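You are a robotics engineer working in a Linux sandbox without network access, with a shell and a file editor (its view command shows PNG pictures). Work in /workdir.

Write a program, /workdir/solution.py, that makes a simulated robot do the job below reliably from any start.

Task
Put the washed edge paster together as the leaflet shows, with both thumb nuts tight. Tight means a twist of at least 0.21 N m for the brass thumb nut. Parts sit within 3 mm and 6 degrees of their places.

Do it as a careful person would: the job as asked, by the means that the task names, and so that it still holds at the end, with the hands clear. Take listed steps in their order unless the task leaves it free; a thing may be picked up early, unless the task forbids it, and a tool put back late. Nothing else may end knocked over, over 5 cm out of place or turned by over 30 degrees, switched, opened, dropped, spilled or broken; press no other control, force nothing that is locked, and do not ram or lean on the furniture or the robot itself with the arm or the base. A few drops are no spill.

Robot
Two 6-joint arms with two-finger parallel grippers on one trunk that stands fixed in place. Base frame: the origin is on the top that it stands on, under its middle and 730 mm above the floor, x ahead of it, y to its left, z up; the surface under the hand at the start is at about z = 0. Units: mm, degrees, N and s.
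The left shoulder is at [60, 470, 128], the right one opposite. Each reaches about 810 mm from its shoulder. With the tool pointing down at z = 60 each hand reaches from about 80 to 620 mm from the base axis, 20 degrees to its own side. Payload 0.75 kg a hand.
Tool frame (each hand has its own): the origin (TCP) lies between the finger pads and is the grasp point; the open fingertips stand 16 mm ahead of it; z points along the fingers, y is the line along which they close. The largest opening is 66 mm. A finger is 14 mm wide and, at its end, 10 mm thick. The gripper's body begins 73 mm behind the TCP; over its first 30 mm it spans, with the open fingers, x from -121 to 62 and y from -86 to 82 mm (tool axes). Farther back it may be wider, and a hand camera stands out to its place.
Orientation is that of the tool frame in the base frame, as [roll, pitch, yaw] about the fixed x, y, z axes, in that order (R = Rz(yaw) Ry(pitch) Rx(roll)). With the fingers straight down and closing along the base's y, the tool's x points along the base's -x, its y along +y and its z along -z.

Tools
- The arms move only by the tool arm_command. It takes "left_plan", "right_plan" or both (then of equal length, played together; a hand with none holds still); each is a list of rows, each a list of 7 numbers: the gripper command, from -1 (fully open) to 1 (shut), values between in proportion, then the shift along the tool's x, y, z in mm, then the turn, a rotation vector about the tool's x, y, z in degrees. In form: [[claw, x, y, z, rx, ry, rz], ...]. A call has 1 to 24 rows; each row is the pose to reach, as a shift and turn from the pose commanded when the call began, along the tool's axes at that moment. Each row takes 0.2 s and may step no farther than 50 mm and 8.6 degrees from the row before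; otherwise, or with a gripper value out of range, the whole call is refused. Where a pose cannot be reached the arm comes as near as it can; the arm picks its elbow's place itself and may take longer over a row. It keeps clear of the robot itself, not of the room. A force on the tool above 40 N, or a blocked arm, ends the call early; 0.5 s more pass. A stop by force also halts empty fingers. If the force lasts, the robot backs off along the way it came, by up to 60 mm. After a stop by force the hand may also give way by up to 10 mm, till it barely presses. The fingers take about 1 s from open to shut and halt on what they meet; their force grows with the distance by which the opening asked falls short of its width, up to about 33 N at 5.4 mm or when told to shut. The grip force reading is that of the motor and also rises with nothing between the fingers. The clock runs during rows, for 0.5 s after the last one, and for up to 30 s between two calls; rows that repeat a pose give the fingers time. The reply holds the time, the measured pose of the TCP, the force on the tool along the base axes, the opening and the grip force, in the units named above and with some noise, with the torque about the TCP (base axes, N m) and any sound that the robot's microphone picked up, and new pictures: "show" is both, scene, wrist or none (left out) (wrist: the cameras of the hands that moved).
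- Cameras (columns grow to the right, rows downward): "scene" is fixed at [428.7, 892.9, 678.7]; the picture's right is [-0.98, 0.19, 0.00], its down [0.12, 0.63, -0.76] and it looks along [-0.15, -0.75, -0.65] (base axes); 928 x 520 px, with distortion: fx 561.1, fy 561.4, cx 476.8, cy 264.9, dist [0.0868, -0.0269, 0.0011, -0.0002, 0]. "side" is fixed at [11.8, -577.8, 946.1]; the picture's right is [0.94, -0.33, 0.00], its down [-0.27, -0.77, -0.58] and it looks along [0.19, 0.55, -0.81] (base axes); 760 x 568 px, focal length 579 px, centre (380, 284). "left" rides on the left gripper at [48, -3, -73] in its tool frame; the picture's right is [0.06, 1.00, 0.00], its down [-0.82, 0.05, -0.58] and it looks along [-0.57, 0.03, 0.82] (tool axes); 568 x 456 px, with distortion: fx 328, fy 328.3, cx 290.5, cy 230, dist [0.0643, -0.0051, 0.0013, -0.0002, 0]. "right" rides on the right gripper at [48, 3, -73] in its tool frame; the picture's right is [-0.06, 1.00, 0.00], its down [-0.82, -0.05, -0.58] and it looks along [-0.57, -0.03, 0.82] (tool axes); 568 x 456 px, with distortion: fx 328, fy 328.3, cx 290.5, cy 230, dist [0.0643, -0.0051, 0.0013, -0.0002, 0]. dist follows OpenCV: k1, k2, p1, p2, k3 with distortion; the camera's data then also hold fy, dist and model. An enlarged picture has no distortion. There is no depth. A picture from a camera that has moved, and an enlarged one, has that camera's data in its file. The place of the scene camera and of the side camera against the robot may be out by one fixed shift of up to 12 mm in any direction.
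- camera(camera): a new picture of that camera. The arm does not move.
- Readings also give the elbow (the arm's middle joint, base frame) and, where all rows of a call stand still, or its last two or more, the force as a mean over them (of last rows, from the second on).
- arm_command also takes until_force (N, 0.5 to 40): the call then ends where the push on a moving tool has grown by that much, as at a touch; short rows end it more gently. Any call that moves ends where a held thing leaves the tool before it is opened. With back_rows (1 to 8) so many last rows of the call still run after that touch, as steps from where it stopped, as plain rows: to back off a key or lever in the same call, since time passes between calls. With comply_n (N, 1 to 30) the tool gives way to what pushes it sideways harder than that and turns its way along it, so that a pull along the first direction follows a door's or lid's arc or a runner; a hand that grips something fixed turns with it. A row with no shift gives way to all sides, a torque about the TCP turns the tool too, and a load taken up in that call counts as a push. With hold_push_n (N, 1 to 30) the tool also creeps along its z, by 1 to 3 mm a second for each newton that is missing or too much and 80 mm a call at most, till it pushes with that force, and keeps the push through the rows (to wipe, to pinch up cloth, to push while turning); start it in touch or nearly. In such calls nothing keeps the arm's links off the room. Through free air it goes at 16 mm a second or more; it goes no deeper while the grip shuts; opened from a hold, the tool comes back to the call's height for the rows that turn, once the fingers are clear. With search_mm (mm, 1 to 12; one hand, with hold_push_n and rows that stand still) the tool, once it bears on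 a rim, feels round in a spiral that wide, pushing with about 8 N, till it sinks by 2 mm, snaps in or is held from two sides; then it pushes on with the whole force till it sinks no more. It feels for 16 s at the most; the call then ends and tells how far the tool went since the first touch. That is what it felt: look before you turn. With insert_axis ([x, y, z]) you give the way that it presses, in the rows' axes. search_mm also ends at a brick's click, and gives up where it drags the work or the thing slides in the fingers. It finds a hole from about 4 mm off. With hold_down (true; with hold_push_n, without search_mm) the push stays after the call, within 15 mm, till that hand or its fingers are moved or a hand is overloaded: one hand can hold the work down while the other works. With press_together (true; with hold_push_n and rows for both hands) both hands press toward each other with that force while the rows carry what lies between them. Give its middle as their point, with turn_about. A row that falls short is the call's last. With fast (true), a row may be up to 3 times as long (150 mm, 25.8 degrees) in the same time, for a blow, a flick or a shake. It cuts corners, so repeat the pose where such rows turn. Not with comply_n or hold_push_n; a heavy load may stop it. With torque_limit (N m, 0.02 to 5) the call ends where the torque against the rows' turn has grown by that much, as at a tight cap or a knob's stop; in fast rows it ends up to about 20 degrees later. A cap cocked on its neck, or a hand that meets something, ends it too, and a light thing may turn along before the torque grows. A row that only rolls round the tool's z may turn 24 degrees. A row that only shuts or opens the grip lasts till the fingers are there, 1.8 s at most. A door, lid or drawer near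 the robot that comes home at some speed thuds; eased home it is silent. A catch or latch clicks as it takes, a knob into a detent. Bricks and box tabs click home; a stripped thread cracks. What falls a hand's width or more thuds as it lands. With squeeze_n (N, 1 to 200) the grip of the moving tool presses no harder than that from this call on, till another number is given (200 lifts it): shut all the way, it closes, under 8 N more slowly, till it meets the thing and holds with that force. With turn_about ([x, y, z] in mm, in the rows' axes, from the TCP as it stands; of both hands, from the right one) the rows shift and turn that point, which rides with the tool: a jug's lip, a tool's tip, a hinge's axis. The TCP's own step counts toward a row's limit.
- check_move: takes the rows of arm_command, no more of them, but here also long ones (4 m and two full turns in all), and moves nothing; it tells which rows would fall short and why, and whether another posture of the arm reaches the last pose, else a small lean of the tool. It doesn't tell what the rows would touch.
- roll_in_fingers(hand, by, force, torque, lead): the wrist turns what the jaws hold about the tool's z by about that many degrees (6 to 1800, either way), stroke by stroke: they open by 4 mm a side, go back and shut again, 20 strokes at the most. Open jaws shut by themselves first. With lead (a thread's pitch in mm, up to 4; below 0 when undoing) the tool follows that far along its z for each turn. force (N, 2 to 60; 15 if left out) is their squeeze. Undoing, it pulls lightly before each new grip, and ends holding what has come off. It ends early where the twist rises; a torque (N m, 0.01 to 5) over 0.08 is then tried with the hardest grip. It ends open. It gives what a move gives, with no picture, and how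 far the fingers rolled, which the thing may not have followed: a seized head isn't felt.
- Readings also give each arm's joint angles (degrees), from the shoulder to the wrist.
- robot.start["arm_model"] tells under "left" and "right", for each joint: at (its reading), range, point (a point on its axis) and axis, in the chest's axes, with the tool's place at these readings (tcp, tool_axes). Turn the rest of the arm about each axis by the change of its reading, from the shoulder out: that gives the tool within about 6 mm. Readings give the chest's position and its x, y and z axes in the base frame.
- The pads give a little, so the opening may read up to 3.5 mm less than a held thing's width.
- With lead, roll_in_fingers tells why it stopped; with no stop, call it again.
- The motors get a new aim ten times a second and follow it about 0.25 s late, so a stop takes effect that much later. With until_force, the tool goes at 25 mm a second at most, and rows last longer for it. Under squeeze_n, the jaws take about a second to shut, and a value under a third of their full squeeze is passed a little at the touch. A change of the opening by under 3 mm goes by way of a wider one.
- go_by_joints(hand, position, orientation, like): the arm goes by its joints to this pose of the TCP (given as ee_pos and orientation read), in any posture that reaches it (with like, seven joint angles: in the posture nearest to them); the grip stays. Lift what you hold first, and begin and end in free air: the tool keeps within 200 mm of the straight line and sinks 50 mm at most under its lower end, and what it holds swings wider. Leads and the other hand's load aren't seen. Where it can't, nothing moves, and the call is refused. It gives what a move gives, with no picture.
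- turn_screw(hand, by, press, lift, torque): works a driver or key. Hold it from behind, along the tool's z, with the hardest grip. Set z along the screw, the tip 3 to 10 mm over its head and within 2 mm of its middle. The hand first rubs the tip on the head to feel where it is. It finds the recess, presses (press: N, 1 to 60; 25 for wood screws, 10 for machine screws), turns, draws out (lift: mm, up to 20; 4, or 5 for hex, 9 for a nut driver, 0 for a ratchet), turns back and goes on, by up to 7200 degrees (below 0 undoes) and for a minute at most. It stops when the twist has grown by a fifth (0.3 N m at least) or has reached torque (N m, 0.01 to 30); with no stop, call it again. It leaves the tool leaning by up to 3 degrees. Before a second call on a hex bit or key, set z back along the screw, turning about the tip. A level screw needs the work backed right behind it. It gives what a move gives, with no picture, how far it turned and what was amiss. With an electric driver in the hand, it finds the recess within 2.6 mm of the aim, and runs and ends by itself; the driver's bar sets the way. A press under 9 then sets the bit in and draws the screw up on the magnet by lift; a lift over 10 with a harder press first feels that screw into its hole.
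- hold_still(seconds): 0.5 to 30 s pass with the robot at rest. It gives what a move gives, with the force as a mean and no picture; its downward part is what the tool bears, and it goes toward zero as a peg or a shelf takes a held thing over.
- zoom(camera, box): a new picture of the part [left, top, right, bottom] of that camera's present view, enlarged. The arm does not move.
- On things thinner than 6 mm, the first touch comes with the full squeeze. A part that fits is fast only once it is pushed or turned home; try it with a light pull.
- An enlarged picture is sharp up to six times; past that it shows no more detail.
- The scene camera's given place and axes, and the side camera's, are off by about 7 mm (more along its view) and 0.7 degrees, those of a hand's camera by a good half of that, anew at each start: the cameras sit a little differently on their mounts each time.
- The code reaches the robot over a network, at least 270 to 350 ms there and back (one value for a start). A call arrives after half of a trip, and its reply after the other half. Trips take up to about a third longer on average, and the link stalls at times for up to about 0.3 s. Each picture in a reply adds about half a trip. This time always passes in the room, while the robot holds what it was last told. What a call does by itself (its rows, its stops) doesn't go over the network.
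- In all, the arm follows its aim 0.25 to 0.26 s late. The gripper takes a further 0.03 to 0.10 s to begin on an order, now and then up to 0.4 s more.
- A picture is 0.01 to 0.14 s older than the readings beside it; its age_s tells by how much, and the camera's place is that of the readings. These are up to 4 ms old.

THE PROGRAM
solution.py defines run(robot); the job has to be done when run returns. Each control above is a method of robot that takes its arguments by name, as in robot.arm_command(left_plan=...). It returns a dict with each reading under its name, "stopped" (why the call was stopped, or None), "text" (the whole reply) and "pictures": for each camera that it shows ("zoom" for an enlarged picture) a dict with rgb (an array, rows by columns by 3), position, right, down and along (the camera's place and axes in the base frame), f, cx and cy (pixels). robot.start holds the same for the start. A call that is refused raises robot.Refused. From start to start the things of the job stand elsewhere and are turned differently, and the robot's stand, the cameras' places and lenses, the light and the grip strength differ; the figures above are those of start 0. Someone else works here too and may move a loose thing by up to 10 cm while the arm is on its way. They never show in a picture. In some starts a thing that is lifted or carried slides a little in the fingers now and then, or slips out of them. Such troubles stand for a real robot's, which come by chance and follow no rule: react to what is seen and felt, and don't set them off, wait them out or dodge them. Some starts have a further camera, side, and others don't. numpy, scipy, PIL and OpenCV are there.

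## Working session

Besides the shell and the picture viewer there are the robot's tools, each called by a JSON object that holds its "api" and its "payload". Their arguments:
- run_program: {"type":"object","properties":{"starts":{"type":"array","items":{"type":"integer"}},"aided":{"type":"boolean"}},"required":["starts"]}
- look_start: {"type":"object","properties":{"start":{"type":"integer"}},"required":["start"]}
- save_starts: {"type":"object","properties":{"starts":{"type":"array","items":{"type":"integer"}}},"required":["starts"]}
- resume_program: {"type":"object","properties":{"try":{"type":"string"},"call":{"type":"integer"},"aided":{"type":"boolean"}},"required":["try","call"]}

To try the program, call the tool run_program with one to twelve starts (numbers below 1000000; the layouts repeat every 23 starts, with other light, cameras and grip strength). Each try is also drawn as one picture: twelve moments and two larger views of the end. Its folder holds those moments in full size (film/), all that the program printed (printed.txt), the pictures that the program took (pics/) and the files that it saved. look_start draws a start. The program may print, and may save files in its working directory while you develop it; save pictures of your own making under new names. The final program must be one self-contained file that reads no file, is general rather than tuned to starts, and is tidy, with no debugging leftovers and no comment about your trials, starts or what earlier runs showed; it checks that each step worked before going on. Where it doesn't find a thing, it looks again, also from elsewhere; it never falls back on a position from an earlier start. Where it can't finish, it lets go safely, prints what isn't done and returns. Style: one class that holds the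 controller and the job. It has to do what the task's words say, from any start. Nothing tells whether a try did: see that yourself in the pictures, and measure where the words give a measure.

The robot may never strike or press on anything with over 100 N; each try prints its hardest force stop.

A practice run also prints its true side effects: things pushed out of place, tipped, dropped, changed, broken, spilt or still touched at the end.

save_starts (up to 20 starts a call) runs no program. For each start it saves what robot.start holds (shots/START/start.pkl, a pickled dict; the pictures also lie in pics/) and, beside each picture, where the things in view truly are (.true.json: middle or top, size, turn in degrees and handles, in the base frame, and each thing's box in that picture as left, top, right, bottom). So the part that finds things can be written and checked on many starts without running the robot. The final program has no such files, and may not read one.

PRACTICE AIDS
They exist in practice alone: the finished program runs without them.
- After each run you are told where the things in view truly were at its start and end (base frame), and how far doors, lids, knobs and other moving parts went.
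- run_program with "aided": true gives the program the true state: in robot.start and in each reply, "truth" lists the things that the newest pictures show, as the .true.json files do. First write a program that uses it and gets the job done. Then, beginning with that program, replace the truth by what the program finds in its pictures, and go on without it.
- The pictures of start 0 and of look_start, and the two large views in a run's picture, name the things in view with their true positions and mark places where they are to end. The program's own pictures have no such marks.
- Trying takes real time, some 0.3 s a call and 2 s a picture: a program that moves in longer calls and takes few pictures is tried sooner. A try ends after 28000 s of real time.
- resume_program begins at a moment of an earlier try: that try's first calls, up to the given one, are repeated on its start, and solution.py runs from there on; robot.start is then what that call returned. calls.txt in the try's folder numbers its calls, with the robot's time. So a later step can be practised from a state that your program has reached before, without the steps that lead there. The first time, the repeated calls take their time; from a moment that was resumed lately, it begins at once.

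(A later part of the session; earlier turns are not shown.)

```bash
cd /workdir; cat src/c_models.py src/d_arm.py
```

```text
# ---------------------------------------------------------------- the edge paster and what stands around it

def frame_shape():
    """Origin under the middle of the base plate; x to the right and y to the rear, seen from the label."""
    parts = [block((-105, 105), (-80, 80), (0, 14), "green", 3.0)]

    def wall(xs, ys, top, rounding=0.4):
        parts.append(block(xs, ys, (13.99, top), "green", rounding))

    for side in (-1, 1):
        def across(*values):
            return [side * value for value in values]

        wall(across(71.85, 84.15), (19.9, 41.7), 93, 1.0)
        wall(across(71.85, 84.15), (-25.7, -3.9), 93, 1.0)
        wall(across(71.85, 84.15), (-25.7, 41.7), 34, 1.0)
        parts.append(peg(78 * side, 31, [(92.99, 4), (117.8, 4), (119, 3)], "steel"))
        parts.append(peg(78 * side, -15, [(92.99, 3), (99.8, 3), (101.8, 2)], "steel"))
        wall(across(46.6, 50.6), (-10, 26), 22)
        wall((-30, 30), np.add(8, across(28.1, 32)), 22)
        wall(across(40.6, 45.6), (42.2, 67.6), 26)
        for xs, ys in (((40.5, 44.5), (-73.4, -22.7)), ((53.6, 57.6), (-73.4, -22.7)),
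                       ((40.5, 57.6), (-73.4, -69.6)), ((40.5, 57.6), (-26.6, -22.7))):
            wall(across(*xs), ys, 26)
    wall((-45.6, 45.6), (62.6, 67.6), 26)
    wall((-30, 30), (39.9, 43.4), 22)
    return make_shape(parts, spacing=1.5)


def bearing_shape(colour, floor, height):
    parts = [block((-13, 13), (-11.1, 11.1), (0, floor), colour)]
    for side in (-1, 1):
        cheek = [(5.5, floor - 0.01), (11.1, floor - 0.01), (11.1, height), (7.2, height), (5.5, height - 1.7)]
        parts.append(solid([(x, side * y, z) for x in (-13, 13) for y, z in cheek], colour))
        flange = [(8.3, 0), (13, 0), (13, height), (6.8, height), (6.8, 3)]
        parts += [solid([(end * x, side * y, z) for y in (11.09, 16) for x, z in flange], colour) for end in (-1, 1)]
    return make_shape(parts, spacing=0.5)


def roller_shape(radius, knob):
    parts = [drum([(-94, 5), (101 if knob else 94, 5)], "steel", 16),
             drum([(-64, 6.5), (-62, 8), (62, 8), (64, 6.5)], "steel"),
             drum([(-38, radius - 0.7), (-37.3, radius), (37.3, radius), (38, radius - 0.7)], "steel", 36)]
    if knob:
        parts.append(drum([(100, 24.6), (101.3, 25.9), (112.7, 25.9), (114, 24.6)], "red", 36))
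    return make_shape(parts)


def rounded_outline(half_x, half_y, radius, z):
    corner = circle(radius, 16)
    return np.array([(sx * (half_x - radius) + corner[k % 16, 0], sy * (half_y - radius) + corner[k % 16, 1], z)
                     for first, (sx, sy) in enumerate(((1, 1), (-1, 1), (-1, -1), (1, -1)))
                     for k in range(4 * first, 4 * first + 5)])


def trough_shape():
    return make_shape([solid(np.vstack([rounded_outline(46, 27.5, 2.5, z) for z in (0, 26)]), "white", 0.6)])


def keeper_shape():
    holes = [(np.c_[circle(4.6, 24) + (0, y), np.full(24, z)], "steel") for y in (-23, 23) for z in (0, 12)]
    return make_shape([block((-11, 11), (-36, 36), (0, 12), "steel", 0.3)], holes, 0.7)


def nut_shape():
    parts = [peg(0, 0, [(5.5, 13.75), (17, 13.75)], "gold", 24), peg(0, 0, [(0, 8.5), (5.51, 8.5)], "gold", 24)]
    return make_shape(parts, [(np.c_[circle(4.25, 24), np.full(24, z)], "gold") for z in (0, 17)], 0.5)


def wiper_shape():
    return make_shape([block((-40, 40), (0, 10), (0, 75), "red", 1.2), block((-40, 40), (0, 18), (0, 14), "red", 1.2),
                       block((-37, 37), (-17.5, 0.01), (35, 39), "red", 0.5)])


def feed_table_shape():
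    legs = [block((45 * side, 53 * side), (-27, 15), (0, 56), "gold", 0.5) for side in (-1, 1)]
    return make_shape([block((-53, 53), (-27, 27), (50, 56), "gold", 0.5),
                       block((-4, 4), (-27, 11), (50, 78), "gold", 0.5)] + legs)


def cradle_shape():
    parts = [block((-75, 75), (-62, 62), (0, 8.5), "wood", 0.3)]
    for xs in ((-57.5, -47.5), (47.5, 57.5)):
        parts.append(block(xs, (-59, 59), (8.49, 26), "wood"))
        parts += [block(xs, ys, (25.99, 36), "wood") for ys in ((-59, -46), (-27, -12), (12, 27), (46, 59))]
    return make_shape(parts, spacing=1.5)


def leaflet_shape():
    board = [(x, y, z) for x in (-210, 210) for y, z in ((-96.5, 3), (-93, 0), (46.5, 262), (43, 265))]
    stand = [(x, y, z) for x in (-204, 204) for y, z in ((-90, 0), (46, 255), (96, 0))]
    return make_shape([solid(board, "paper"), solid(stand)], spacing=3.0, coarse=15.0)


def open_tips_shape():
    """The outline of the wide open fingertips, exact as the hand's own camera sees it."""
    corners = ((8.5, 32.95, 16), (-1.4, 32.45, 16), (-1.4, 32.95, 16), (18.1, 52, -30), (-16.3, 36.3, -30))
    shape = make_shape([solid([(x, side * y, z) for x, y, z in corners], "black") for side in (-1, 1)], spacing=0.5)
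    shape.edge = Record(**{name: rows[shape.edge.point[:, 2] > -29] for name, rows in vars(shape.edge).items()})
    return shape


def finger_solids(opening, sections):
    """A solid for each finger; sections lists (z, the span in x, the span in y from the pad outward)."""
    return [solid([(x, side * (opening / 2 + y), z) for z, xs, ys in sections for x in xs for y in ys])
            for side in (-1, 1)]


@functools.lru_cache(maxsize=None)
def finger_shape(opening):
    """Both fingers as the hand's camera sees them, opened by a whole number of millimetres."""
    front = ((FINGERTIP, (-1.5, 8.5), (0, 1.2)), (-30, (-18, 18.1), (3.4, 19)), (-44, (-25, 21), (4.5, 23)))
    root = ((-44, (-25, 25.5), (5.5, 26.5)), (-59, (-27, 27), (6.5, 26.5)), (-74, (-22, 22), (7, 26.5)))
    return make_shape(finger_solids(opening, front) + finger_solids(opening, root))


@functools.lru_cache(maxsize=None)
def hand_shape(opening):
    rail = [(a * x, b * y, z) for x, y in ((22, 80), (31, 15)) for a in (-1, 1) for b in (-1, 1) for z in (-74, -108)]
    housing = ((-121, -102), (-100, -89), (-28, -103), (-28, -125), (-118, -138))
    camera = ((52, -68), (30, -76), (30, -86), (53, -92), (64, -81))
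    finger = ((FINGERTIP, (-7, 8.5), (0, 10)), (-47, (-26, 27), (4.7, 26.5)), (-74, (-22, 22), (6.5, 26.5)))
    return make_shape(finger_solids(opening, finger) + [
        solid(rail), solid([(x, y, z) for x, z in housing for y in (-23, 23)]),
        solid([(x, y, z) for x, z in camera for y in (-10, 10)]), block((-34, 34), (-42, 42), (-235, -108))],
        coarse=6.0)


def grasps_round(point, axis, width, bite=6.0, cost=0.0, across=2.5):
    """Grasps that close along the axis on the point, from every side; the fingertips pass it by bite."""
    side = np.roll(axis, 1)
    level = np.eye(4)
    level[:3] = np.c_[np.cross(axis, side), axis, side, point]
    return [(level @ turn(Y, angle) @ turn(Z, flip) @ shift(-across, 0, bite - FINGERTIP), width, cost)
            for angle in range(0, 360, 10) for flip in (0, 180)]


def resting_poses(shape, centre, twins):
    """The different ways in which a shape with this centre of mass can lie on the table, upright first."""
    planes, downs, rests = faces_and_edges(shape.corners)[0], [], []
    for plane in planes[np.argsort(planes[:, 2])]:
        down, height = plane[:3], plane[:3] @ centre + plane[3]
        stable = (planes[:, :3] @ (centre - height * down) + planes[:, 3]).max() < 1e-3
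        if stable and height > -60 and all((twins[:, :3, :3] @ down @ other).max() < 0.985 for other in downs):
            axis = np.cross(down, -Z) if abs(down[2]) < 0.9999 else X
            downs.append(down)
            rests.append(shift(z=-plane[3]) @ turn(unit(axis), np.degrees(np.arccos(np.clip(-down[2], -1, 1)))))
    return rests


def make_kind(name, shape, colour, centre=(0, 0, 0), grasps=(), twins=(np.eye(4),), round_about=None, mark=None,
              yaws=None, sure=0.42):
    """twins are the turns that lay the part onto itself; round_about is the axis of a round part; mark is a
    point amid its colour; sure is the quality from which a fit is believed."""
    kind = Record(name=name, shape=shape, colour=colour, twins=np.array(twins), round_about=round_about, yaws=yaws,
                  sure=sure, centre=np.array(centre, float), mark=np.array(mark or centre, float), rests=[np.eye(4)],
                  grasps=())
    if grasps:
        kind.grasps, kind.widths, kind.costs = (np.array(column) for column in zip(*grasps))
        kind.rests = resting_poses(shape, kind.centre, kind.twins)
    return kind


def make_thing(kind, pose, sought=False):
    """One thing on the table. seat is its place in the frame once it is there; done, that it was seen to sit right;
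    sought, that its pose comes from a search for it alone."""
    return Record(kind=kind, pose=pose, seat=None, done=False, tight=False, resets=0, sought=sought)


FINGERTIP, PAD_MIDDLE = 16.0, 2.5
HALF_TURNS = [np.eye(4), turn(Z, 180)]
ROLLS = [turn(X, angle) for angle in range(0, 360, 10)]

FRAME = make_kind("frame", frame_shape(), "green", (0, 0, 14))
CRADLE = make_kind("cradle", cradle_shape(), "wood", (0, 0, 9), twins=HALF_TURNS)
LEAFLET = make_kind("leaflet", leaflet_shape(), "paper", (0, -82, 30), yaws=(-110, -70))
TROUGH = make_kind(
    "trough", trough_shape(), "white", (0, 0, 10),
    grasps_round((0, 0, 20), Y, 55) + grasps_round((15, 0, 11), Y, 55, 5, 2.0)
    + grasps_round((0, 25, 13), Z, 26, 7, 3.0), HALF_TURNS, sure=0.6)
BRASS_BEARING = make_kind(
    "brass bearing", bearing_shape("gold", 12.5, 24), "gold", (0, 0, 11),
    grasps_round((0, 0, 9), X, 26, 5) + grasps_round((9, 0, 12), Y, 32, 5, 3.0), HALF_TURNS)
BLUE_BEARING = make_kind(
    "blue bearing", bearing_shape("blue", 22.5, 34), "blue", (0, 0, 15),
    grasps_round((0, 0, 19), X, 26, 5) + grasps_round((0, 10, 27), X, 26, 5, 1.0)
    + grasps_round((9, 0, 17), Y, 32, 5, 3.0), HALF_TURNS)
STEEL_ROLLER = make_kind(
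    "steel roller", roller_shape(18, True), "red", (10, 0, 0),
    grasps_round((10, 0, 0), Y, 36, 7.5) + grasps_round((28, 0, 0), Y, 36, 7.5, 2.0)
    + grasps_round((-12, 0, 0), Y, 36, 7.5, 3.0) + grasps_round((51, 0, 0), Y, 16, 7, 5.0), ROLLS, X, (107, 0, 0))
RUBBER_ROLLER = make_kind(
    "rubber roller", roller_shape(15, False), "steel", (0, 0, 0),
    grasps_round((0, 0, 0), Y, 30, 8) + grasps_round((28, 0, 0), Y, 30, 8, 2.0) + grasps_round((51, 0, 0), Y, 16, 7, 5.0),
    [half @ roll for half in HALF_TURNS for roll in ROLLS], X, sure=0.53)
KEEPER = make_kind(
    "keeper plate", keeper_shape(), "steel", (0, 0, 6),
    grasps_round((0, 0, 6), X, 22, 3) + grasps_round((0, 22, 8), X, 22, 3, 3.0) + grasps_round((2, 10, 6), Z, 12, 4, 3.0),
    HALF_TURNS + [shift(z=12) @ turn(axis, 180) for axis in (X, Y)], sure=0.62)
NUT = make_kind(
    "thumb nut", nut_shape(), "gold", (0, 0, 10),
    grasps_round((0, 0, 11), X, 27.5, 5, across=0.0) + grasps_round((0, 0, 7.5), X, 27.5, 3.5, 3.0, 0.0),
    [turn(Z, angle) for angle in range(0, 360, 15)], Z)
FEED_TABLE = make_kind(
    "feed table", feed_table_shape(), "gold", (0, -3, 43),
    grasps_round((0, -5, 66), X, 8, 7) + grasps_round((0, -18, 68), X, 8, 6, 2.0)
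    + [grasp for side in (-1, 1) for grasp in grasps_round((49 * side, -12, 25), X, 8, 6, 3.0)
       + grasps_round((35 * side, 0, 53), Y, 54, 6, 3.0)])
WIPER = make_kind(
    "wiper", wiper_shape(), "red", (0, 5, 34),
    grasps_round((0, 5, 64), Y, 10, 8) + [
        grasp for side in (-1, 1) for grasp in grasps_round((22 * side, 5, 64), Y, 10, 8, 2.0)
        + grasps_round((18 * side, -10, 37), Z, 4, 4, 3.0) + grasps_round((18 * side, 15.5, 7), Z, 14, 3, 3.0)
        + grasps_round((18 * side, 17.5, 7), Z, 14, 2, 5.0)])

# The leaflet's steps: the part, its places in the frame, and the height of its origin where it first meets the frame.
STEPS = [(TROUGH, [(0, 8, 14)], 22),
         (BRASS_BEARING, [(-78, 8, 34), (78, 8, 34)], 93),
         (STEEL_ROLLER, [(0, 8, 51.5)], 64),
         (BLUE_BEARING, [(-78, 8, 58), (78, 8, 58)], 93),
         (RUBBER_ROLLER, [(0, 8, 85.5)], 98),
         (KEEPER, [(-78, 8, 93), (78, 8, 93)], 119),
         (NUT, [(-78, 31, 112), (78, 31, 112)], 119),
         (FEED_TABLE, [(0, -42, 14)], 26),
         (WIPER, [(0, 44, 14)], 26)]
# Where a part does not go in, it is tried again at these offsets: across the fingers, and from finger to finger.
TRIALS = [[(0, 0), (1.2, 0), (-1.2, 0)], [(0, 0), (0.6, 0.9), (-0.6, -0.9)], [(2, 0), (-2, 0), (0, 0)],
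          [(-0.6, 0.9), (0.6, -0.9), (0, 0)]]
# A nut drops to its place above, and is screwed down from there onto the keeper plate.
KEEPER_TOP, THREAD_PITCH, TIGHT = 105.0, 1.5, 0.21
# How many there are of each kind, in the order in which they are best told apart.
STOCK = [(LEAFLET, 1), (CRADLE, 1), (FEED_TABLE, 1), (WIPER, 1), (STEEL_ROLLER, 1), (BLUE_BEARING, 2), (NUT, 2),
         (BRASS_BEARING, 2), (TROUGH, 1), (RUBBER_ROLLER, 1), (KEEPER, 2)]

PEDESTAL = make_shape([peg(0, 0, [(-128, 112), (-112, 112)], sides=8), peg(0, 0, [(-112, 76), (-45, 76)], sides=12),
                       peg(0, 0, [(-45, 62), (35, 55)], sides=12), block((-215, -60), (-55, 55), (-128, -60))],
                      coarse=12.0)
UPPER_ARM = make_shape([block((-22, 22), (-22, 22), (30, 290)), block((-30, 85), (-48, 48), (270, 330))], coarse=12.0)
MAST = make_shape([peg(0, 0, [(0, 49), (58, 49)], sides=12), peg(0, 0, [(58, 35), (95, 35)], sides=12),
                   solid([(x + a, b, z) for x, z in ((-10, 95), (-145, 600)) for a, b in circle(28, 8)])], coarse=12.0)
# Where leaflets may stand. The hands never look from there, and keep out of it until the job's own has been found.
BACK_OF_TABLE = make_shape(
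    [solid([(x, y, z) for y in (-1000, 1000) for x, z in ((440, 0), (570, 275), (800, 275), (800, 0))])], coarse=25.0)
OPEN_TIPS = open_tips_shape()


# ---------------------------------------------------------------- the arms

LINKS = (((0, 0, 0), Z), ((0, 0, 0), Y), ((59.55, 0, 300), Y), ((0, 0, 300), Z), ((0, 0, 0), Y), ((0, 0, 0), Z))
HAND_LENGTH = 199.7
JOINT_SIGNS = {"left": (-1, 1, 1, -1, 1, -1), "right": (1, 1, 1, 1, 1, 1)}
LOWEST = np.array([-150.0, -80.0, 30.0, -110.0, 15.0, -168.0])
HIGHEST = np.array([150.0, 68.5, 168.0, 110.0, 122.0, 168.0])
JOINT_PLAY = np.array([0.05, 0.1, 0.12, 0.05, 0.05, 0.05])
# How far each hidden error may be: the joints' zeros, the shoulder's pose, the hand's pose on the wrist.
ERROR_SIZES = np.array([2.0, 1.0, 1.3, 3.0, 1.6, 2.6, 4, 4, 2, 0.3, 0.3, 0.1, 1.5, 1.5, 1.5, 0.3, 0.3, 0.3])
FRAME_DOUBT = np.diag([15.0, 15.0, 0, 0, 0, 3.0])[:, [0, 1, 5]]


def link_poses(shoulder, joints):
    poses = [shoulder]
    for (offset, axis), angle in zip(LINKS, joints):
        link = turn(axis, angle)
        link[:3, 3] = offset
        poses.append(poses[-1] @ link)
    return poses[1:]


def tool_pose(shoulder, joints):
    return link_poses(shoulder, joints)[-1] @ shift(z=HAND_LENGTH)


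def solve_joints(shoulder, tools):
    """The joint angles, elbow up, for any stack of tool poses. Out of reach, the elbow comes out straight."""
    local = inv(shoulder) @ tools
    x, y, z = np.moveaxis(local[..., :3, 3] - HAND_LENGTH * local[..., :3, 2], -1, 0)
    upper, fore, crook = np.hypot(59.55, 300), 300.0, np.arctan2(59.55, 300)
    bend = np.arccos(np.clip((x * x + y * y + z * z - upper ** 2 - fore ** 2) / (2 * upper * fore), -1, 1))
    waist = np.arctan2(y, x)
    lift = np.arctan2(np.hypot(x, y), z) - np.arctan2(fore * np.sin(bend), upper + fore * np.cos(bend))
    cos, sin = np.cos([waist, lift + bend])[..., None], np.sin([waist, lift + bend])[..., None]
    outward = cos[0] * local[..., 0, :3] + sin[0] * local[..., 1, :3]
    row_x = cos[1] * outward - sin[1] * local[..., 2, :3]
    row_y = cos[0] * local[..., 1, :3] - sin[0] * local[..., 0, :3]
    row_z = sin[1] * outward + cos[1] * local[..., 2, :3]
    return np.degrees(np.stack([waist, lift - crook, bend + crook, np.arctan2(row_y[..., 2], row_x[..., 2]),
                                np.arccos(np.clip(row_z[..., 2], -1, 1)),
                                np.arctan2(row_z[..., 1], -row_z[..., 0])], axis=-1))


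def tool_effects(shoulder, joints, point):
    """How a point of the tool shifts (mm) and the tool turns for a degree of each joint (6 x 6, base axes)."""
    poses = link_poses(shoulder, joints)
    axes = np.array([pose[:3, :3] @ axis for pose, (_, axis) in zip(poses, LINKS)])
    arms = carry(poses[-1], point + HAND_LENGTH * Z) - np.array([pose[:3, 3] for pose in poses])
    return np.c_[np.radians(np.cross(axes, arms)), axes].T


def read_joints(reply, hand, shoulder):
    """The joint readings, which come in tenths of a degree, sharpened by the reading of the tool's place."""
    joints = np.delete(reply[hand + "_joint angles"], 2) * JOINT_SIGNS[hand]
    effects = tool_effects(shoulder, joints, np.zeros(3))[:3]
    miss = reply[hand + "_ee_pos"] - tool_pose(shoulder, joints)[:3, 3]
    return joints + effects.T @ np.linalg.solve(effects @ effects.T + 8 * np.eye(3), miss)


def gravity_sag(joints):
    """By how many degrees the soft joints hang below their aim."""
    upper, fore = np.sin(np.radians([joints[1] + 11, joints[1] + joints[2]]))
    return np.array([0, 0.9 * upper + 0.63 * fore, 0.47 * fore, 0, 0, 0])


def friction_lag(joints):
    """By about how many degrees friction holds the joints back."""
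    return 0.48 * np.abs(gravity_sag(joints)) + (0.09, 0.23, 0.21, 0.14, 0.16, 0.15)


def make_arm(hand, start):
    """An arm as its readings have it (drawn_...) and as it truly stands (shoulder, zeros, tip, mount)."""
    chest = shift(*start["chest position"]).round()
    shoulder = chest @ shift(*start["arm_model"][hand]["point"][1])
    joints = read_joints(start, hand, shoulder)
    mount = inv(tool_pose(shoulder, joints)) @ camera_pose(start["pictures"][hand])
    arm = Record(hand=hand, drawn_shoulder=shoulder, drawn_mount=mount, mount=mount,
                 lens=make_view(start["pictures"][hand]),
                 reading=joints, intent=joints, aim=joints - gravity_sag(joints), leaning=np.zeros(6), adrift=True,
                 claw=-1.0, opening=start[hand + "_opening"], load=None)
    return with_errors(arm, np.zeros(len(ERROR_SIZES)))


def with_errors(arm, errors):
    sizes = errors * ERROR_SIZES
    arm.errors, arm.zeros = errors, sizes[:6]
    arm.shoulder, arm.tip = arm.drawn_shoulder @ from_step(sizes[6:12]), from_step(sizes[12:])
    return arm


def tool_at(arm, joints):
    """Where the tool truly is at these joint readings."""
    return tool_pose(arm.shoulder, joints + arm.zeros) @ arm.tip


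def joints_for(arm, tools):
    return solve_joints(arm.shoulder, tools @ inv(arm.tip)) - arm.zeros


def strain(arm, joints):
    """A cost that grows near the joints' limits and is infinite beyond them."""
    room = np.minimum(joints - LOWEST, HIGHEST - joints)
    room[..., 2] = np.minimum(room[..., 2], joints[..., 2] + arm.zeros[2] - LOWEST[2])
    cost = np.exp(-np.maximum(room, 0) / (5, 2, 8, 25, 6, 5)) @ (1, 1, 3, 1, 1, 1)
    return np.where(room.min(axis=-1) < 0, np.inf, cost)


def lean_into_reach(arm, tool, most=40.0):
    """Joints that bring the TCP there with the hand tipped toward the shoulder as little as may be, or None."""
    joints = joints_for(arm, tool)
    if np.isfinite(strain(arm, joints)):
        return joints
    x, y = unit(tool[:2, 3] - arm.shoulder[:2, 3])
    leans = Rotation.from_rotvec(np.radians(np.arange(0.1, most, 0.1))[:, None] * (y, -x, 0)).as_matrix()
    tools = np.repeat(tool[None], len(leans), axis=0)
    tools[:, :3, :3] = leans @ tool[:3, :3]
    joints = joints_for(arm, tools)
    within = np.flatnonzero(np.isfinite(strain(arm, joints)))
    return joints[within[0]] if len(within) else None


def fine_step(arm, tool, point):
    """Joints that bring a point of the tool to where this pose has it.

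    The three heavy joints cannot make a small step well, least of all backward: the others make up for them."""
    goal = lean_into_reach(arm, tool)
    if goal is None:
        return None
    change, effects = goal - arm.reading, tool_effects(arm.shoulder, arm.reading + arm.zeros, point)
    levers, weighted = np.linalg.norm(effects[:3], axis=0), effects * np.c_[[5, 5, 1.3, 2.5, 2.5, 2.5]]
    wanted, free = weighted @ change, np.ones(6, bool)
    for _ in range(3):
        free[:3] &= (np.abs(change) * levers > np.where(change * arm.leaning < 0, 2.0, 0.6))[:3]
        change = np.zeros(6)
        change[free] = np.linalg.lstsq(weighted[:, free], wanted, rcond=1e-2)[0]
    return arm.reading + change


def frame_in_camera(arm, errors, joints, frame):
    trial = with_errors(Record(**vars(arm)), errors)
    return inv(tool_at(trial, joints) @ trial.mount) @ frame


def error_effects(arms, arm, joints, frame):
    """The step of the frame, as this arm's camera sees it, for each hidden error of the arms and of its own place."""
    back = inv(frame_in_camera(arm, arm.errors, joints, frame))
    own = np.array([to_step(back @ frame_in_camera(arm, arm.errors + nudge, joints, frame)) / 0.01
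                    for nudge in 0.01 * np.eye(len(arm.errors))]).T
    return np.hstack([own * (other is arm) for other in arms] + [FRAME_DOUBT])


def fit_errors(arms, sightings, frame):
    """Find the hidden errors that explain all sightings of the frame. Gives its pose, and their covariance."""
    floor = np.diag([0.4, 0.4, 0.5, 0.12, 0.12, 0.12]) ** 2
    for _ in range(3):
        pull = -np.concatenate([arm.errors for arm in arms] + [np.zeros(3)])
        stiffness = np.eye(len(pull))
        for arm, joints, seen, covariance in sightings:
            effects = error_effects(arms, arm, joints, frame)
            miss = to_step(inv(frame_in_camera(arm, arm.errors, joints, frame)) @ seen)
            weight = np.linalg.inv(covariance + floor)
            stiffness, pull = stiffness + effects.T @ weight @ effects, pull + effects.T @ weight @ miss
        step = np.linalg.solve(stiffness, pull)
        for arm, change in zip(arms, np.split(step[:-3], len(arms))):
            with_errors(arm, arm.errors + change)
        frame = frame @ from_step(FRAME_DOUBT @ step[-3:])
    return frame, np.linalg.inv(stiffness)
```

```bash
cd /workdir; cat src/e_plan.py
```

```text
# ---------------------------------------------------------------- planning

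WIDE_OPEN, NUT_OPENING = 66, 42
CRUISE_HEIGHT, PUSH = 140.0, 60.0


def raised(pose, height):
    return shift(z=height) @ pose


def lowest_point(shape, pose):
    return (shape.corners @ pose[2, :3]).min() + pose[2, 3]


def highest_point(shape, pose):
    return (shape.corners @ pose[2, :3]).max() + pose[2, 3]


def gap_to(obstacles, shape, pose, far=30.0):
    return min([gap_between(shape, pose, *obstacle, far) for obstacle in obstacles], default=far)


def own_gap(arm, joints, shape, pose):
    """The gap between a shape that this arm carries and its own upper arm."""
    return gap_between(shape, pose, UPPER_ARM, link_poses(arm.shoulder, joints + arm.zeros)[1])


def ways_to_hold(kind, pose):
    """The grasps that come from above and keep off the table: their indices, their twins' and the tool's poses."""
    tools = pose @ kind.twins[:, None] @ kind.grasps
    tilts = np.degrees(np.arccos(np.clip(-tools[..., 2, 2], -1, 1)))
    twins, grasps = np.nonzero((tilts < 67) & (np.abs(tools[..., 2, 1]) < 0.45))
    tools = tools[twins, grasps]
    floor = np.array([lowest_point(hand_shape(approach_opening(kind, grasp)), tool)
                      for grasp, tool in zip(grasps, tools)])
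    costs = (tilts[twins, grasps] / 30) ** 2 + (tools[:, 2, 1] / 0.2) ** 2 + np.exp(-floor / 1.0) + (
        0.5 * kind.costs[grasps])
    keep = floor > 0.3
    return Record(grasps=grasps[keep], twins=twins[keep], tools=tools[keep], costs=costs[keep],
                  tilts=tilts[twins, grasps][keep])


def approach_opening(kind, grasp):
    return int(np.clip(kind.widths[grasp] + 14, 26, WIDE_OPEN))


def release_opening(kind, grasp):
    return int(max(kind.widths[grasp] + 5, 18))


def reach_costs(arm, tools, stroke):
    """The strain of holding the tool there and of lifting it straight up by stroke."""
    return (strain(arm, joints_for(arm, tools)) + strain(arm, joints_for(arm, shift(z=stroke) @ tools))) / 2


def room_cost(arm, tool, opening, obstacles, least):
    """A cost for coming down on this tool pose near the obstacles; infinite where the gap falls under least."""
    hand, gap = hand_shape(opening), 30.0
    for height in (0, 12, 30, 60, 100):
        joints = lean_into_reach(arm, raised(tool, height))
        if joints is None:
            return np.inf
        pose = tool_at(arm, joints)
        gap = min(gap, gap_to(obstacles, hand, pose, 15.0), own_gap(arm, joints, hand, pose) - 15)
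        if gap < least:
            return np.inf
    return 1.5 * np.exp(-(gap - least) / 3)


def toward_body(arm, tool, opening):
    """The level way to the robot's own body if the hand comes down close to that here, else None."""
    for shape, pose, near in ((PEDESTAL, arm.shoulder, 38), (MAST, np.eye(4), 20)):
        if any(gap_between(hand_shape(opening), raised(tool, height), shape, pose, near) < near for height in (0, 40, 80)):
            return unit((pose - tool)[:3, 3] * (1, 1, 0))
    return None


def clear_of_body(arm, tool, opening):
    return toward_body(arm, tool, opening) is None


def make_stop(arm, kind, pose, obstacles, permits=clear_of_body, shunned=(), stroke=10.0, seat=False):
    """A place where an arm may take or leave a part, with the cost of each way to hold it there.

    permits tells whether the robot allows a pose of the tool; shunned are poses of the tool that brought trouble."""
    ways = ways_to_hold(kind, pose)
    bounds = ways.costs + reach_costs(arm, ways.tools, stroke) + seat * (ways.tilts / 30) ** 4
    for tool in shunned:
        apart = inv(tool) @ ways.tools
        bounds += 2.5 * (np.linalg.norm(apart[:, :3, 3], axis=1) < 15) * (np.trace(apart, axis1=1, axis2=2) > 3.75)
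    return Record(arm=arm, kind=kind, pose=pose, obstacles=obstacles, permits=permits, seat=seat, ways=ways,
                  bounds=bounds, known={})


def best_way(stop, grasp):
    """The least cost of this grasp at the stop, and the pose of the part (one of its twins) that goes with it."""
    if grasp not in stop.known:
        kind, best = stop.kind, (np.inf, None)
        opening = (release_opening if stop.seat else approach_opening)(kind, grasp)
        rows = np.flatnonzero(stop.ways.grasps == grasp)
        if gap_between(hand_shape(release_opening(kind, grasp)), kind.grasps[grasp], kind.shape, np.eye(4)) > 0.8:
            for row in rows[np.argsort(stop.bounds[rows])]:
                if stop.bounds[row] >= best[0]:
                    break
                cost = stop.bounds[row] + room_cost(stop.arm, stop.ways.tools[row], opening, stop.obstacles,
                                                    0.7 if stop.seat else 2.0)
                if cost < best[0] and stop.permits(stop.arm, stop.ways.tools[row], opening):
                    best = cost, stop.pose @ kind.twins[stop.ways.twins[row]]
        stop.known[grasp] = best
    return stop.known[grasp]


def least_bounds(stop):
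    bounds = np.full(len(stop.kind.grasps), np.inf)
    np.minimum.at(bounds, stop.ways.grasps, stop.bounds)
    return bounds


def best_move(source, target):
    """The best grasp to take a part from one stop to another with the same arm, or None."""
    bounds, best = least_bounds(source) + least_bounds(target), None
    for grasp in np.argsort(bounds):
        if bounds[grasp] >= (best.cost if best else np.inf):
            break
        take_cost, take = best_way(source, grasp)
        leave_cost, leave = best_way(target, grasp) if take is not None else (np.inf, None)
        if take_cost + leave_cost < (best.cost if best else np.inf):
            best = Record(arm=source.arm, grasp=grasp, take=take, leave=leave, cost=take_cost + leave_cost,
                          source=source, target=target)
    return best


def grasp_costs(stop):
    return np.array([best_way(stop, grasp)[0] if np.isfinite(bound) else np.inf
                     for grasp, bound in enumerate(least_bounds(stop))])


def least_cost(stop, most):
    bounds = least_bounds(stop)
    for grasp in np.argsort(bounds):
        if bounds[grasp] < most:
            most = min(most, best_way(stop, grasp)[0])
    return most


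def free_spots(kind, obstacles):
    """Places on the table between the arms where the part may be put down."""
    spots = np.array([(x, y, 0.0) for x in range(70, 520, 30) for y in range(-330, 331, 30)])
    room = np.full(len(spots), 60.0)
    for shape, pose in obstacles:
        for height in (3, 20):
            room = np.minimum(room, -depth_inside(shape, carry(inv(pose), spots + height * Z)))
    return spots[room > min(np.sort(kind.shape.high - kind.shape.low)[1] / 2 + 15, 50)]


def righting_rests(kind, pose):
    """The ways to lie on the table, one move from this pose, that are the fewest further moves from upright."""
    holds = [set(ways_to_hold(kind, rest).grasps) for rest in kind.rests]
    here, level = set(ways_to_hold(kind, pose).grasps), [0]
    for _ in kind.rests:
        near = [kind.rests[k] for k in level if len(holds[k] & here) > 1]
        if near:
            return near
        level = [k for k, hold in enumerate(holds) if any(len(hold & holds[j]) > 1 for j in level)]
    return []


def relay_moves(sources, targets, obstacles, rests):
    """The first move of the best way by a stop on the table, for a change of hand or of the side that is up.

    Without targets, the best move to any stop with one of these rests."""
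    kind = sources[0].kind
    first, last = ([grasp_costs(stop) for stop in stops] for stops in (sources, targets))
    spots, options = free_spots(kind, obstacles), []
    places = np.array([shift(*spot) @ turn(Z, yaw) for spot in spots for yaw in range(0, 360, 20)])
    for rest in rests:
        rest = shift(*-carry(rest, kind.centre) * (1, 1, 0)) @ rest
        ways = ways_to_hold(kind, rest)
        totals = np.full((2, len(places)), np.inf)
        for total, stops, costs in zip(totals, (sources, targets), (first, last)):
            for stop, cost in zip(stops, costs):
                there = cost[ways.grasps] + ways.costs
                rows = [row for row in np.argsort(there)[:40] if np.isfinite(there[row])]
                if rows:
                    reach = reach_costs(stop.arm, places[:, None] @ ways.tools[rows], 10.0)
                    np.minimum(total, (there[rows] + reach).min(axis=1), out=total)
        bounds = (totals.sum(axis=0) if targets else totals[0]) + carry(rest, kind.centre)[2] / 40
        options += [(bounds[i], places[i] @ rest) for i in np.argsort(bounds)[:600] if np.isfinite(bounds[i])]
    best, tried = None, 0
    for bound, pose in sorted(options, key=lambda option: option[0]):
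        if best and (bound >= best.cost or tried > 12):
            break
        gap = gap_to(obstacles, kind.shape, pose)
        if gap < 14:
            continue
        tried += 1
        stops = [make_stop(source.arm, kind, pose, obstacles) for source in sources]
        there = cheapest(best_move(source, stop) for source, stop in zip(sources, stops))
        onward = there
        if there and targets:
            onward = cheapest(best_move(stop, target) for stop, target in zip(stops, targets))
        if onward:
            there.cost += onward.cost + 2 * np.exp(-(gap - 14) / 6)
            best = cheapest([best, there])
    return best


def cheapest(moves):
    return min((move for move in moves if move), key=lambda move: move.cost, default=None)


def laid_down(kind, pose):
    """The way to lie on the table that is turned least from this pose, with the centre over the origin."""
    rests = (np.array(kind.rests)[:, None] @ kind.twins).reshape(-1, 4, 4)
    rest = rests[np.argmax(rests[:, 2, :3] @ pose[2, :3])]
    rest = turn(Z, yaw_of(pose @ inv(rest))) @ rest
    return shift(*-carry(rest, kind.centre) * (1, 1, 0)) @ rest


def resting_place(arm, obstacles):
    """A free place, near the hand, where the load can be put down as it is held."""
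    kind, in_hand = arm.load.kind, arm.load.in_hand
    held, opening = tool_at(arm, arm.reading) @ in_hand, release_opening(kind, arm.load.grasp)
    rests = [laid_down(kind, pose) for pose in (held, arm.load.origin)]
    poses = np.array([shift(*spot) @ turn(Z, yaw) @ rest
                      for spot in free_spots(kind, obstacles) for yaw in range(0, 360, 30) for rest in rests])
    tools = poses @ inv(in_hand)
    costs = reach_costs(arm, tools, 30.0) + np.linalg.norm(poses[:, :2, 3] - held[:2, 3], axis=1) / 200 + 2 * tools[:, 2, 2]
    for least in (30, 14):
        for k in np.argsort(costs)[:np.isfinite(costs).sum()]:
            if (gap_to(obstacles, kind.shape, poses[k]) >= least and clear_of_body(arm, tools[k], opening)
                    and np.isfinite(room_cost(arm, tools[k], opening, obstacles, least / 5))):
                return poses[k]
    raise RuntimeError(f"there is no place to put the {kind.name} down")


def push_prospect(arms, kind, pose, way, obstacles):
    """A cost for pushing a part this way, on and on, until a hand can take it well."""
    cost, least = np.inf, min(gap_to(obstacles, kind.shape, pose), 5) - 1
    for length in np.arange(1, 13) * PUSH / 3:
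        there = shift(*way * length) @ pose
        if gap_to(obstacles, kind.shape, there) < least:
            break
        if length % PUSH == 0:
            grasp = min(least_cost(make_stop(arm, kind, there, obstacles), 12.0) for arm in arms)
            cost = min(cost, grasp + length / PUSH + np.linalg.norm(there[:2, 3] - (250, 0)) / 200)
    return cost


def plan_push(arms, kind, pose, obstacles, permits):
    """The best way to push a part with shut fingers toward a hand's reach: an arm, its tool's start, the shift."""
    hand, centre, foot, options = hand_shape(0), carry(pose, kind.centre), max(lowest_point(kind.shape, pose), 0), []
    attitudes = [turn(Z, bearing) @ turn(Y, slant) @ turn(Z, roll) @ DOWN for slant in (0, 25, 45)
                 for bearing in range(0, 360 if slant else 1, 30) for roll in range(0, 360, 30)]
    attitudes = np.array([raised(tool, foot + 2.5 - lowest_point(hand, tool)) for tool in attitudes])
    attitudes[:, :2, 3] = -FINGERTIP * attitudes[:, :2, 2]
    outline = carry(pose, kind.shape.wire) - centre
    for way in circle(1.0, 16) @ np.eye(2, 3):
        if kind.round_about is X and abs(way @ pose[:3, 0]) < 0.9:
            continue
        behind = (outline[np.abs(outline @ np.cross(Z, way)) < 14] @ way).min() - 16
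        starts, stroke = shift(*(centre + behind * way) * (1, 1, 0)) @ attitudes, way * (PUSH + 8)
        prospect = push_prospect(arms, kind, pose, way, obstacles)
        for arm in arms:
            costs = prospect + reach_costs(arm, starts, 10.0) + reach_costs(arm, shift(*stroke) @ starts, 10.0)
            options += [Record(arm=arm, start=start, stroke=stroke, cost=cost + 3 * start[2, 2])
                        for start, cost in zip(starts, costs) if np.isfinite(cost)]
    for push in sorted(options, key=lambda option: option.cost):
        tools = [shift(*push.stroke * share) @ push.start for share in (0, 0.5, 1)]
        if (np.isfinite(room_cost(push.arm, push.start, 0, obstacles + [(kind.shape, pose)], 3.0))
                and all(np.isfinite(room_cost(push.arm, tool, 0, obstacles, 3.0)) for tool in tools[1:])
                and all(permits(push.arm, tool, 0) for tool in tools)):
            return push
    return None


def between(start, end, step=6.0):
    count = int(np.abs(end - start).max() / step) + 1
    return [start + (end - start) * (k + 1) / count for k in range(count)]


def paced(arm, path, pace):
    """The path cut into rows of at most pace mm and 7.5 degrees. It starts, ends and nears the table gently."""
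    tools = np.array([tool_pose(arm.drawn_shoulder, joints) for joints in path])
    steps = np.array([to_step(inv(a) @ b) for a, b in zip(tools, tools[1:])])
    pace = np.where((tools[1:, 2, 3] < 170) & (np.diff(tools[:, 2, 3]) < -3), min(pace, 14.0), pace)
    lengths = np.maximum(np.linalg.norm(steps[:, :3], axis=1) / pace, np.linalg.norm(steps[:, 3:], axis=1) / 7.5)
    lengths[0] = max(lengths[0], 0.5)
    along = np.r_[0, np.cumsum(lengths + 1e-6)]
    speeds = np.ones(int(along[-1]) + (3 if along[-1] > 3 else 1))
    if along[-1] > 3:
        speeds[[0, 1, -2, -1]] = 0.3, 0.7, 0.7, 0.3
    marks = np.cumsum(speeds) * along[-1] / speeds.sum()
    return np.transpose([np.interp(marks, along, column) for column in path.T])


def carried_shapes(arm, joints):
    tool = tool_at(arm, joints)
    shapes = [(hand_shape(round(arm.opening)), tool)]
    return shapes + [(arm.load.kind.shape, tool @ arm.load.in_hand)] if arm.load else shapes


def underside(arm, joints):
    return min(lowest_point(*carried) for carried in carried_shapes(arm, joints))


def climb(arm, joints, height):
    """A path straight up from these joints until the hand and its load are all above this height."""
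    path, tool = [joints], tool_at(arm, joints)
    for rise in np.arange(10.0, 400.0, 10.0):
        if underside(arm, path[-1]) >= height:
            break
        higher = lean_into_reach(arm, raised(tool, rise))
        if higher is None:
            break
        path.append(higher)
    return path


def path_gap(arm, path, obstacles):
    return min(min(gap_to(obstacles, *carried), own_gap(arm, joints, *carried), underside(arm, joints) - 90)
               for joints in path for carried in carried_shapes(arm, joints))


def find_route(arm, goal, obstacles):
    """A path of joint angles to the goal: up, across above everything on the table, and down."""
    routes = []
    for height, tuck in ((0, 0), (CRUISE_HEIGHT, 0), (180, 0), (180, 0.4), (230, 0.8)):
        up, down = climb(arm, arm.reading, height), climb(arm, goal, height)[::-1]
        corners = [up[-1]] + [end + tuck * (TUCKED - end) * (0, 1, 1, 1, 1, 0) for end in (up[-1], down[0])] + [down[0]]
        across = [joints for start, end in zip(corners, corners[1:]) if np.any(start != end)
                  for joints in between(start, end)]
        gap = path_gap(arm, [up[-1]] + across, obstacles)
        routes.append((gap, up[1:] + across + down[1:]))
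        if gap >= (16 if height else 28):
            return routes[-1][1]
    gap, route = max(routes, key=lambda option: option[0])
    if gap < 4:
        raise RuntimeError(f"the {arm.hand} hand finds no free way")
    return route


TUCKED = np.array([0.0, -20.0, 100.0, 0.0, 90.0, 0.0])


def looking_postures(arm, targets, distances, slants):
    """All postures on a grid that put a target in the free, upper middle of the hand's picture, and their tools."""
    tools = np.array([turn(Z, bearing) @ turn(Y, slant) @ shift(z=distance) @ DOWN @ turn(Z, roll) @ turn(X, -14)
                      for distance, slant in itertools.product(distances, slants)
                      for bearing in range(0, 360 if slant else 1, 30) for roll in range(0, 360, 30)]) @ inv(arm.mount)
    tools = np.concatenate([shift(*target) @ tools for target in targets])
    joints = joints_for(arm, tools)
    keep = (strain(arm, joints) < 0.9) & (joints[:, 2] > 38) & (tools[:, 2, 2] < -0.5) & (tools[:, 2, 3] > 175)
    return joints[keep], tools[keep]


def first_free(arm, postures, obstacles):
    """The first of these postures in which the open hand is well clear of everything, or None."""
    hand, obstacles = hand_shape(WIDE_OPEN), obstacles + [(BACK_OF_TABLE, np.eye(4))]
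    for joints in postures:
        tool = tool_at(arm, joints)
        if gap_to(obstacles, hand, tool) > 25 and own_gap(arm, joints, hand, tool) > 25:
            return joints
    return None


def sight(arm, cameras, places):
    """How well, from 0 to 1, the hand's camera shows each place from each of these poses."""
    fingers = cv2.dilate(outline_mask(arm.lens, finger_shape(WIDE_OPEN), inv(arm.mount)), np.ones((31, 31)))
    seen = np.float32((places - cameras[:, None, :3, 3]) @ cameras[:, :3, :3])
    pixels = project(arm.lens, seen)
    return (in_picture(arm.lens, pixels, 15) & (sample(fingers, pixels) == 0)) * np.minimum(
        460 / np.linalg.norm(seen, axis=2), 1) ** 4


def next_view(arm, places, wanted, distance, obstacles):
    """The posture that shows most of what is still wanted at the places, or None if little is to be gained."""
    rng = np.random.default_rng(0)
    places, wanted = places[wanted > 0.2], wanted[wanted > 0.2]
    if not len(places):
        return None
    postures, tools = looking_postures(arm, rng.permutation(places)[:25], (distance,), (0, 22))
    if not len(postures):
        return None
    gain = np.minimum(sight(arm, tools @ arm.mount, places), wanted).sum(axis=1)
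    merit = gain / (1 + strain(arm, postures) / 2 + np.abs(postures - arm.reading).max(axis=1) / 400)
    return first_free(arm, [postures[k] for k in np.argsort(-merit)[:200] if gain[k] > 4], obstacles)


TABLE = np.array([(x, y, 15.0) for x in range(0, 601, 30) for y in range(-630, 631, 30)])
```

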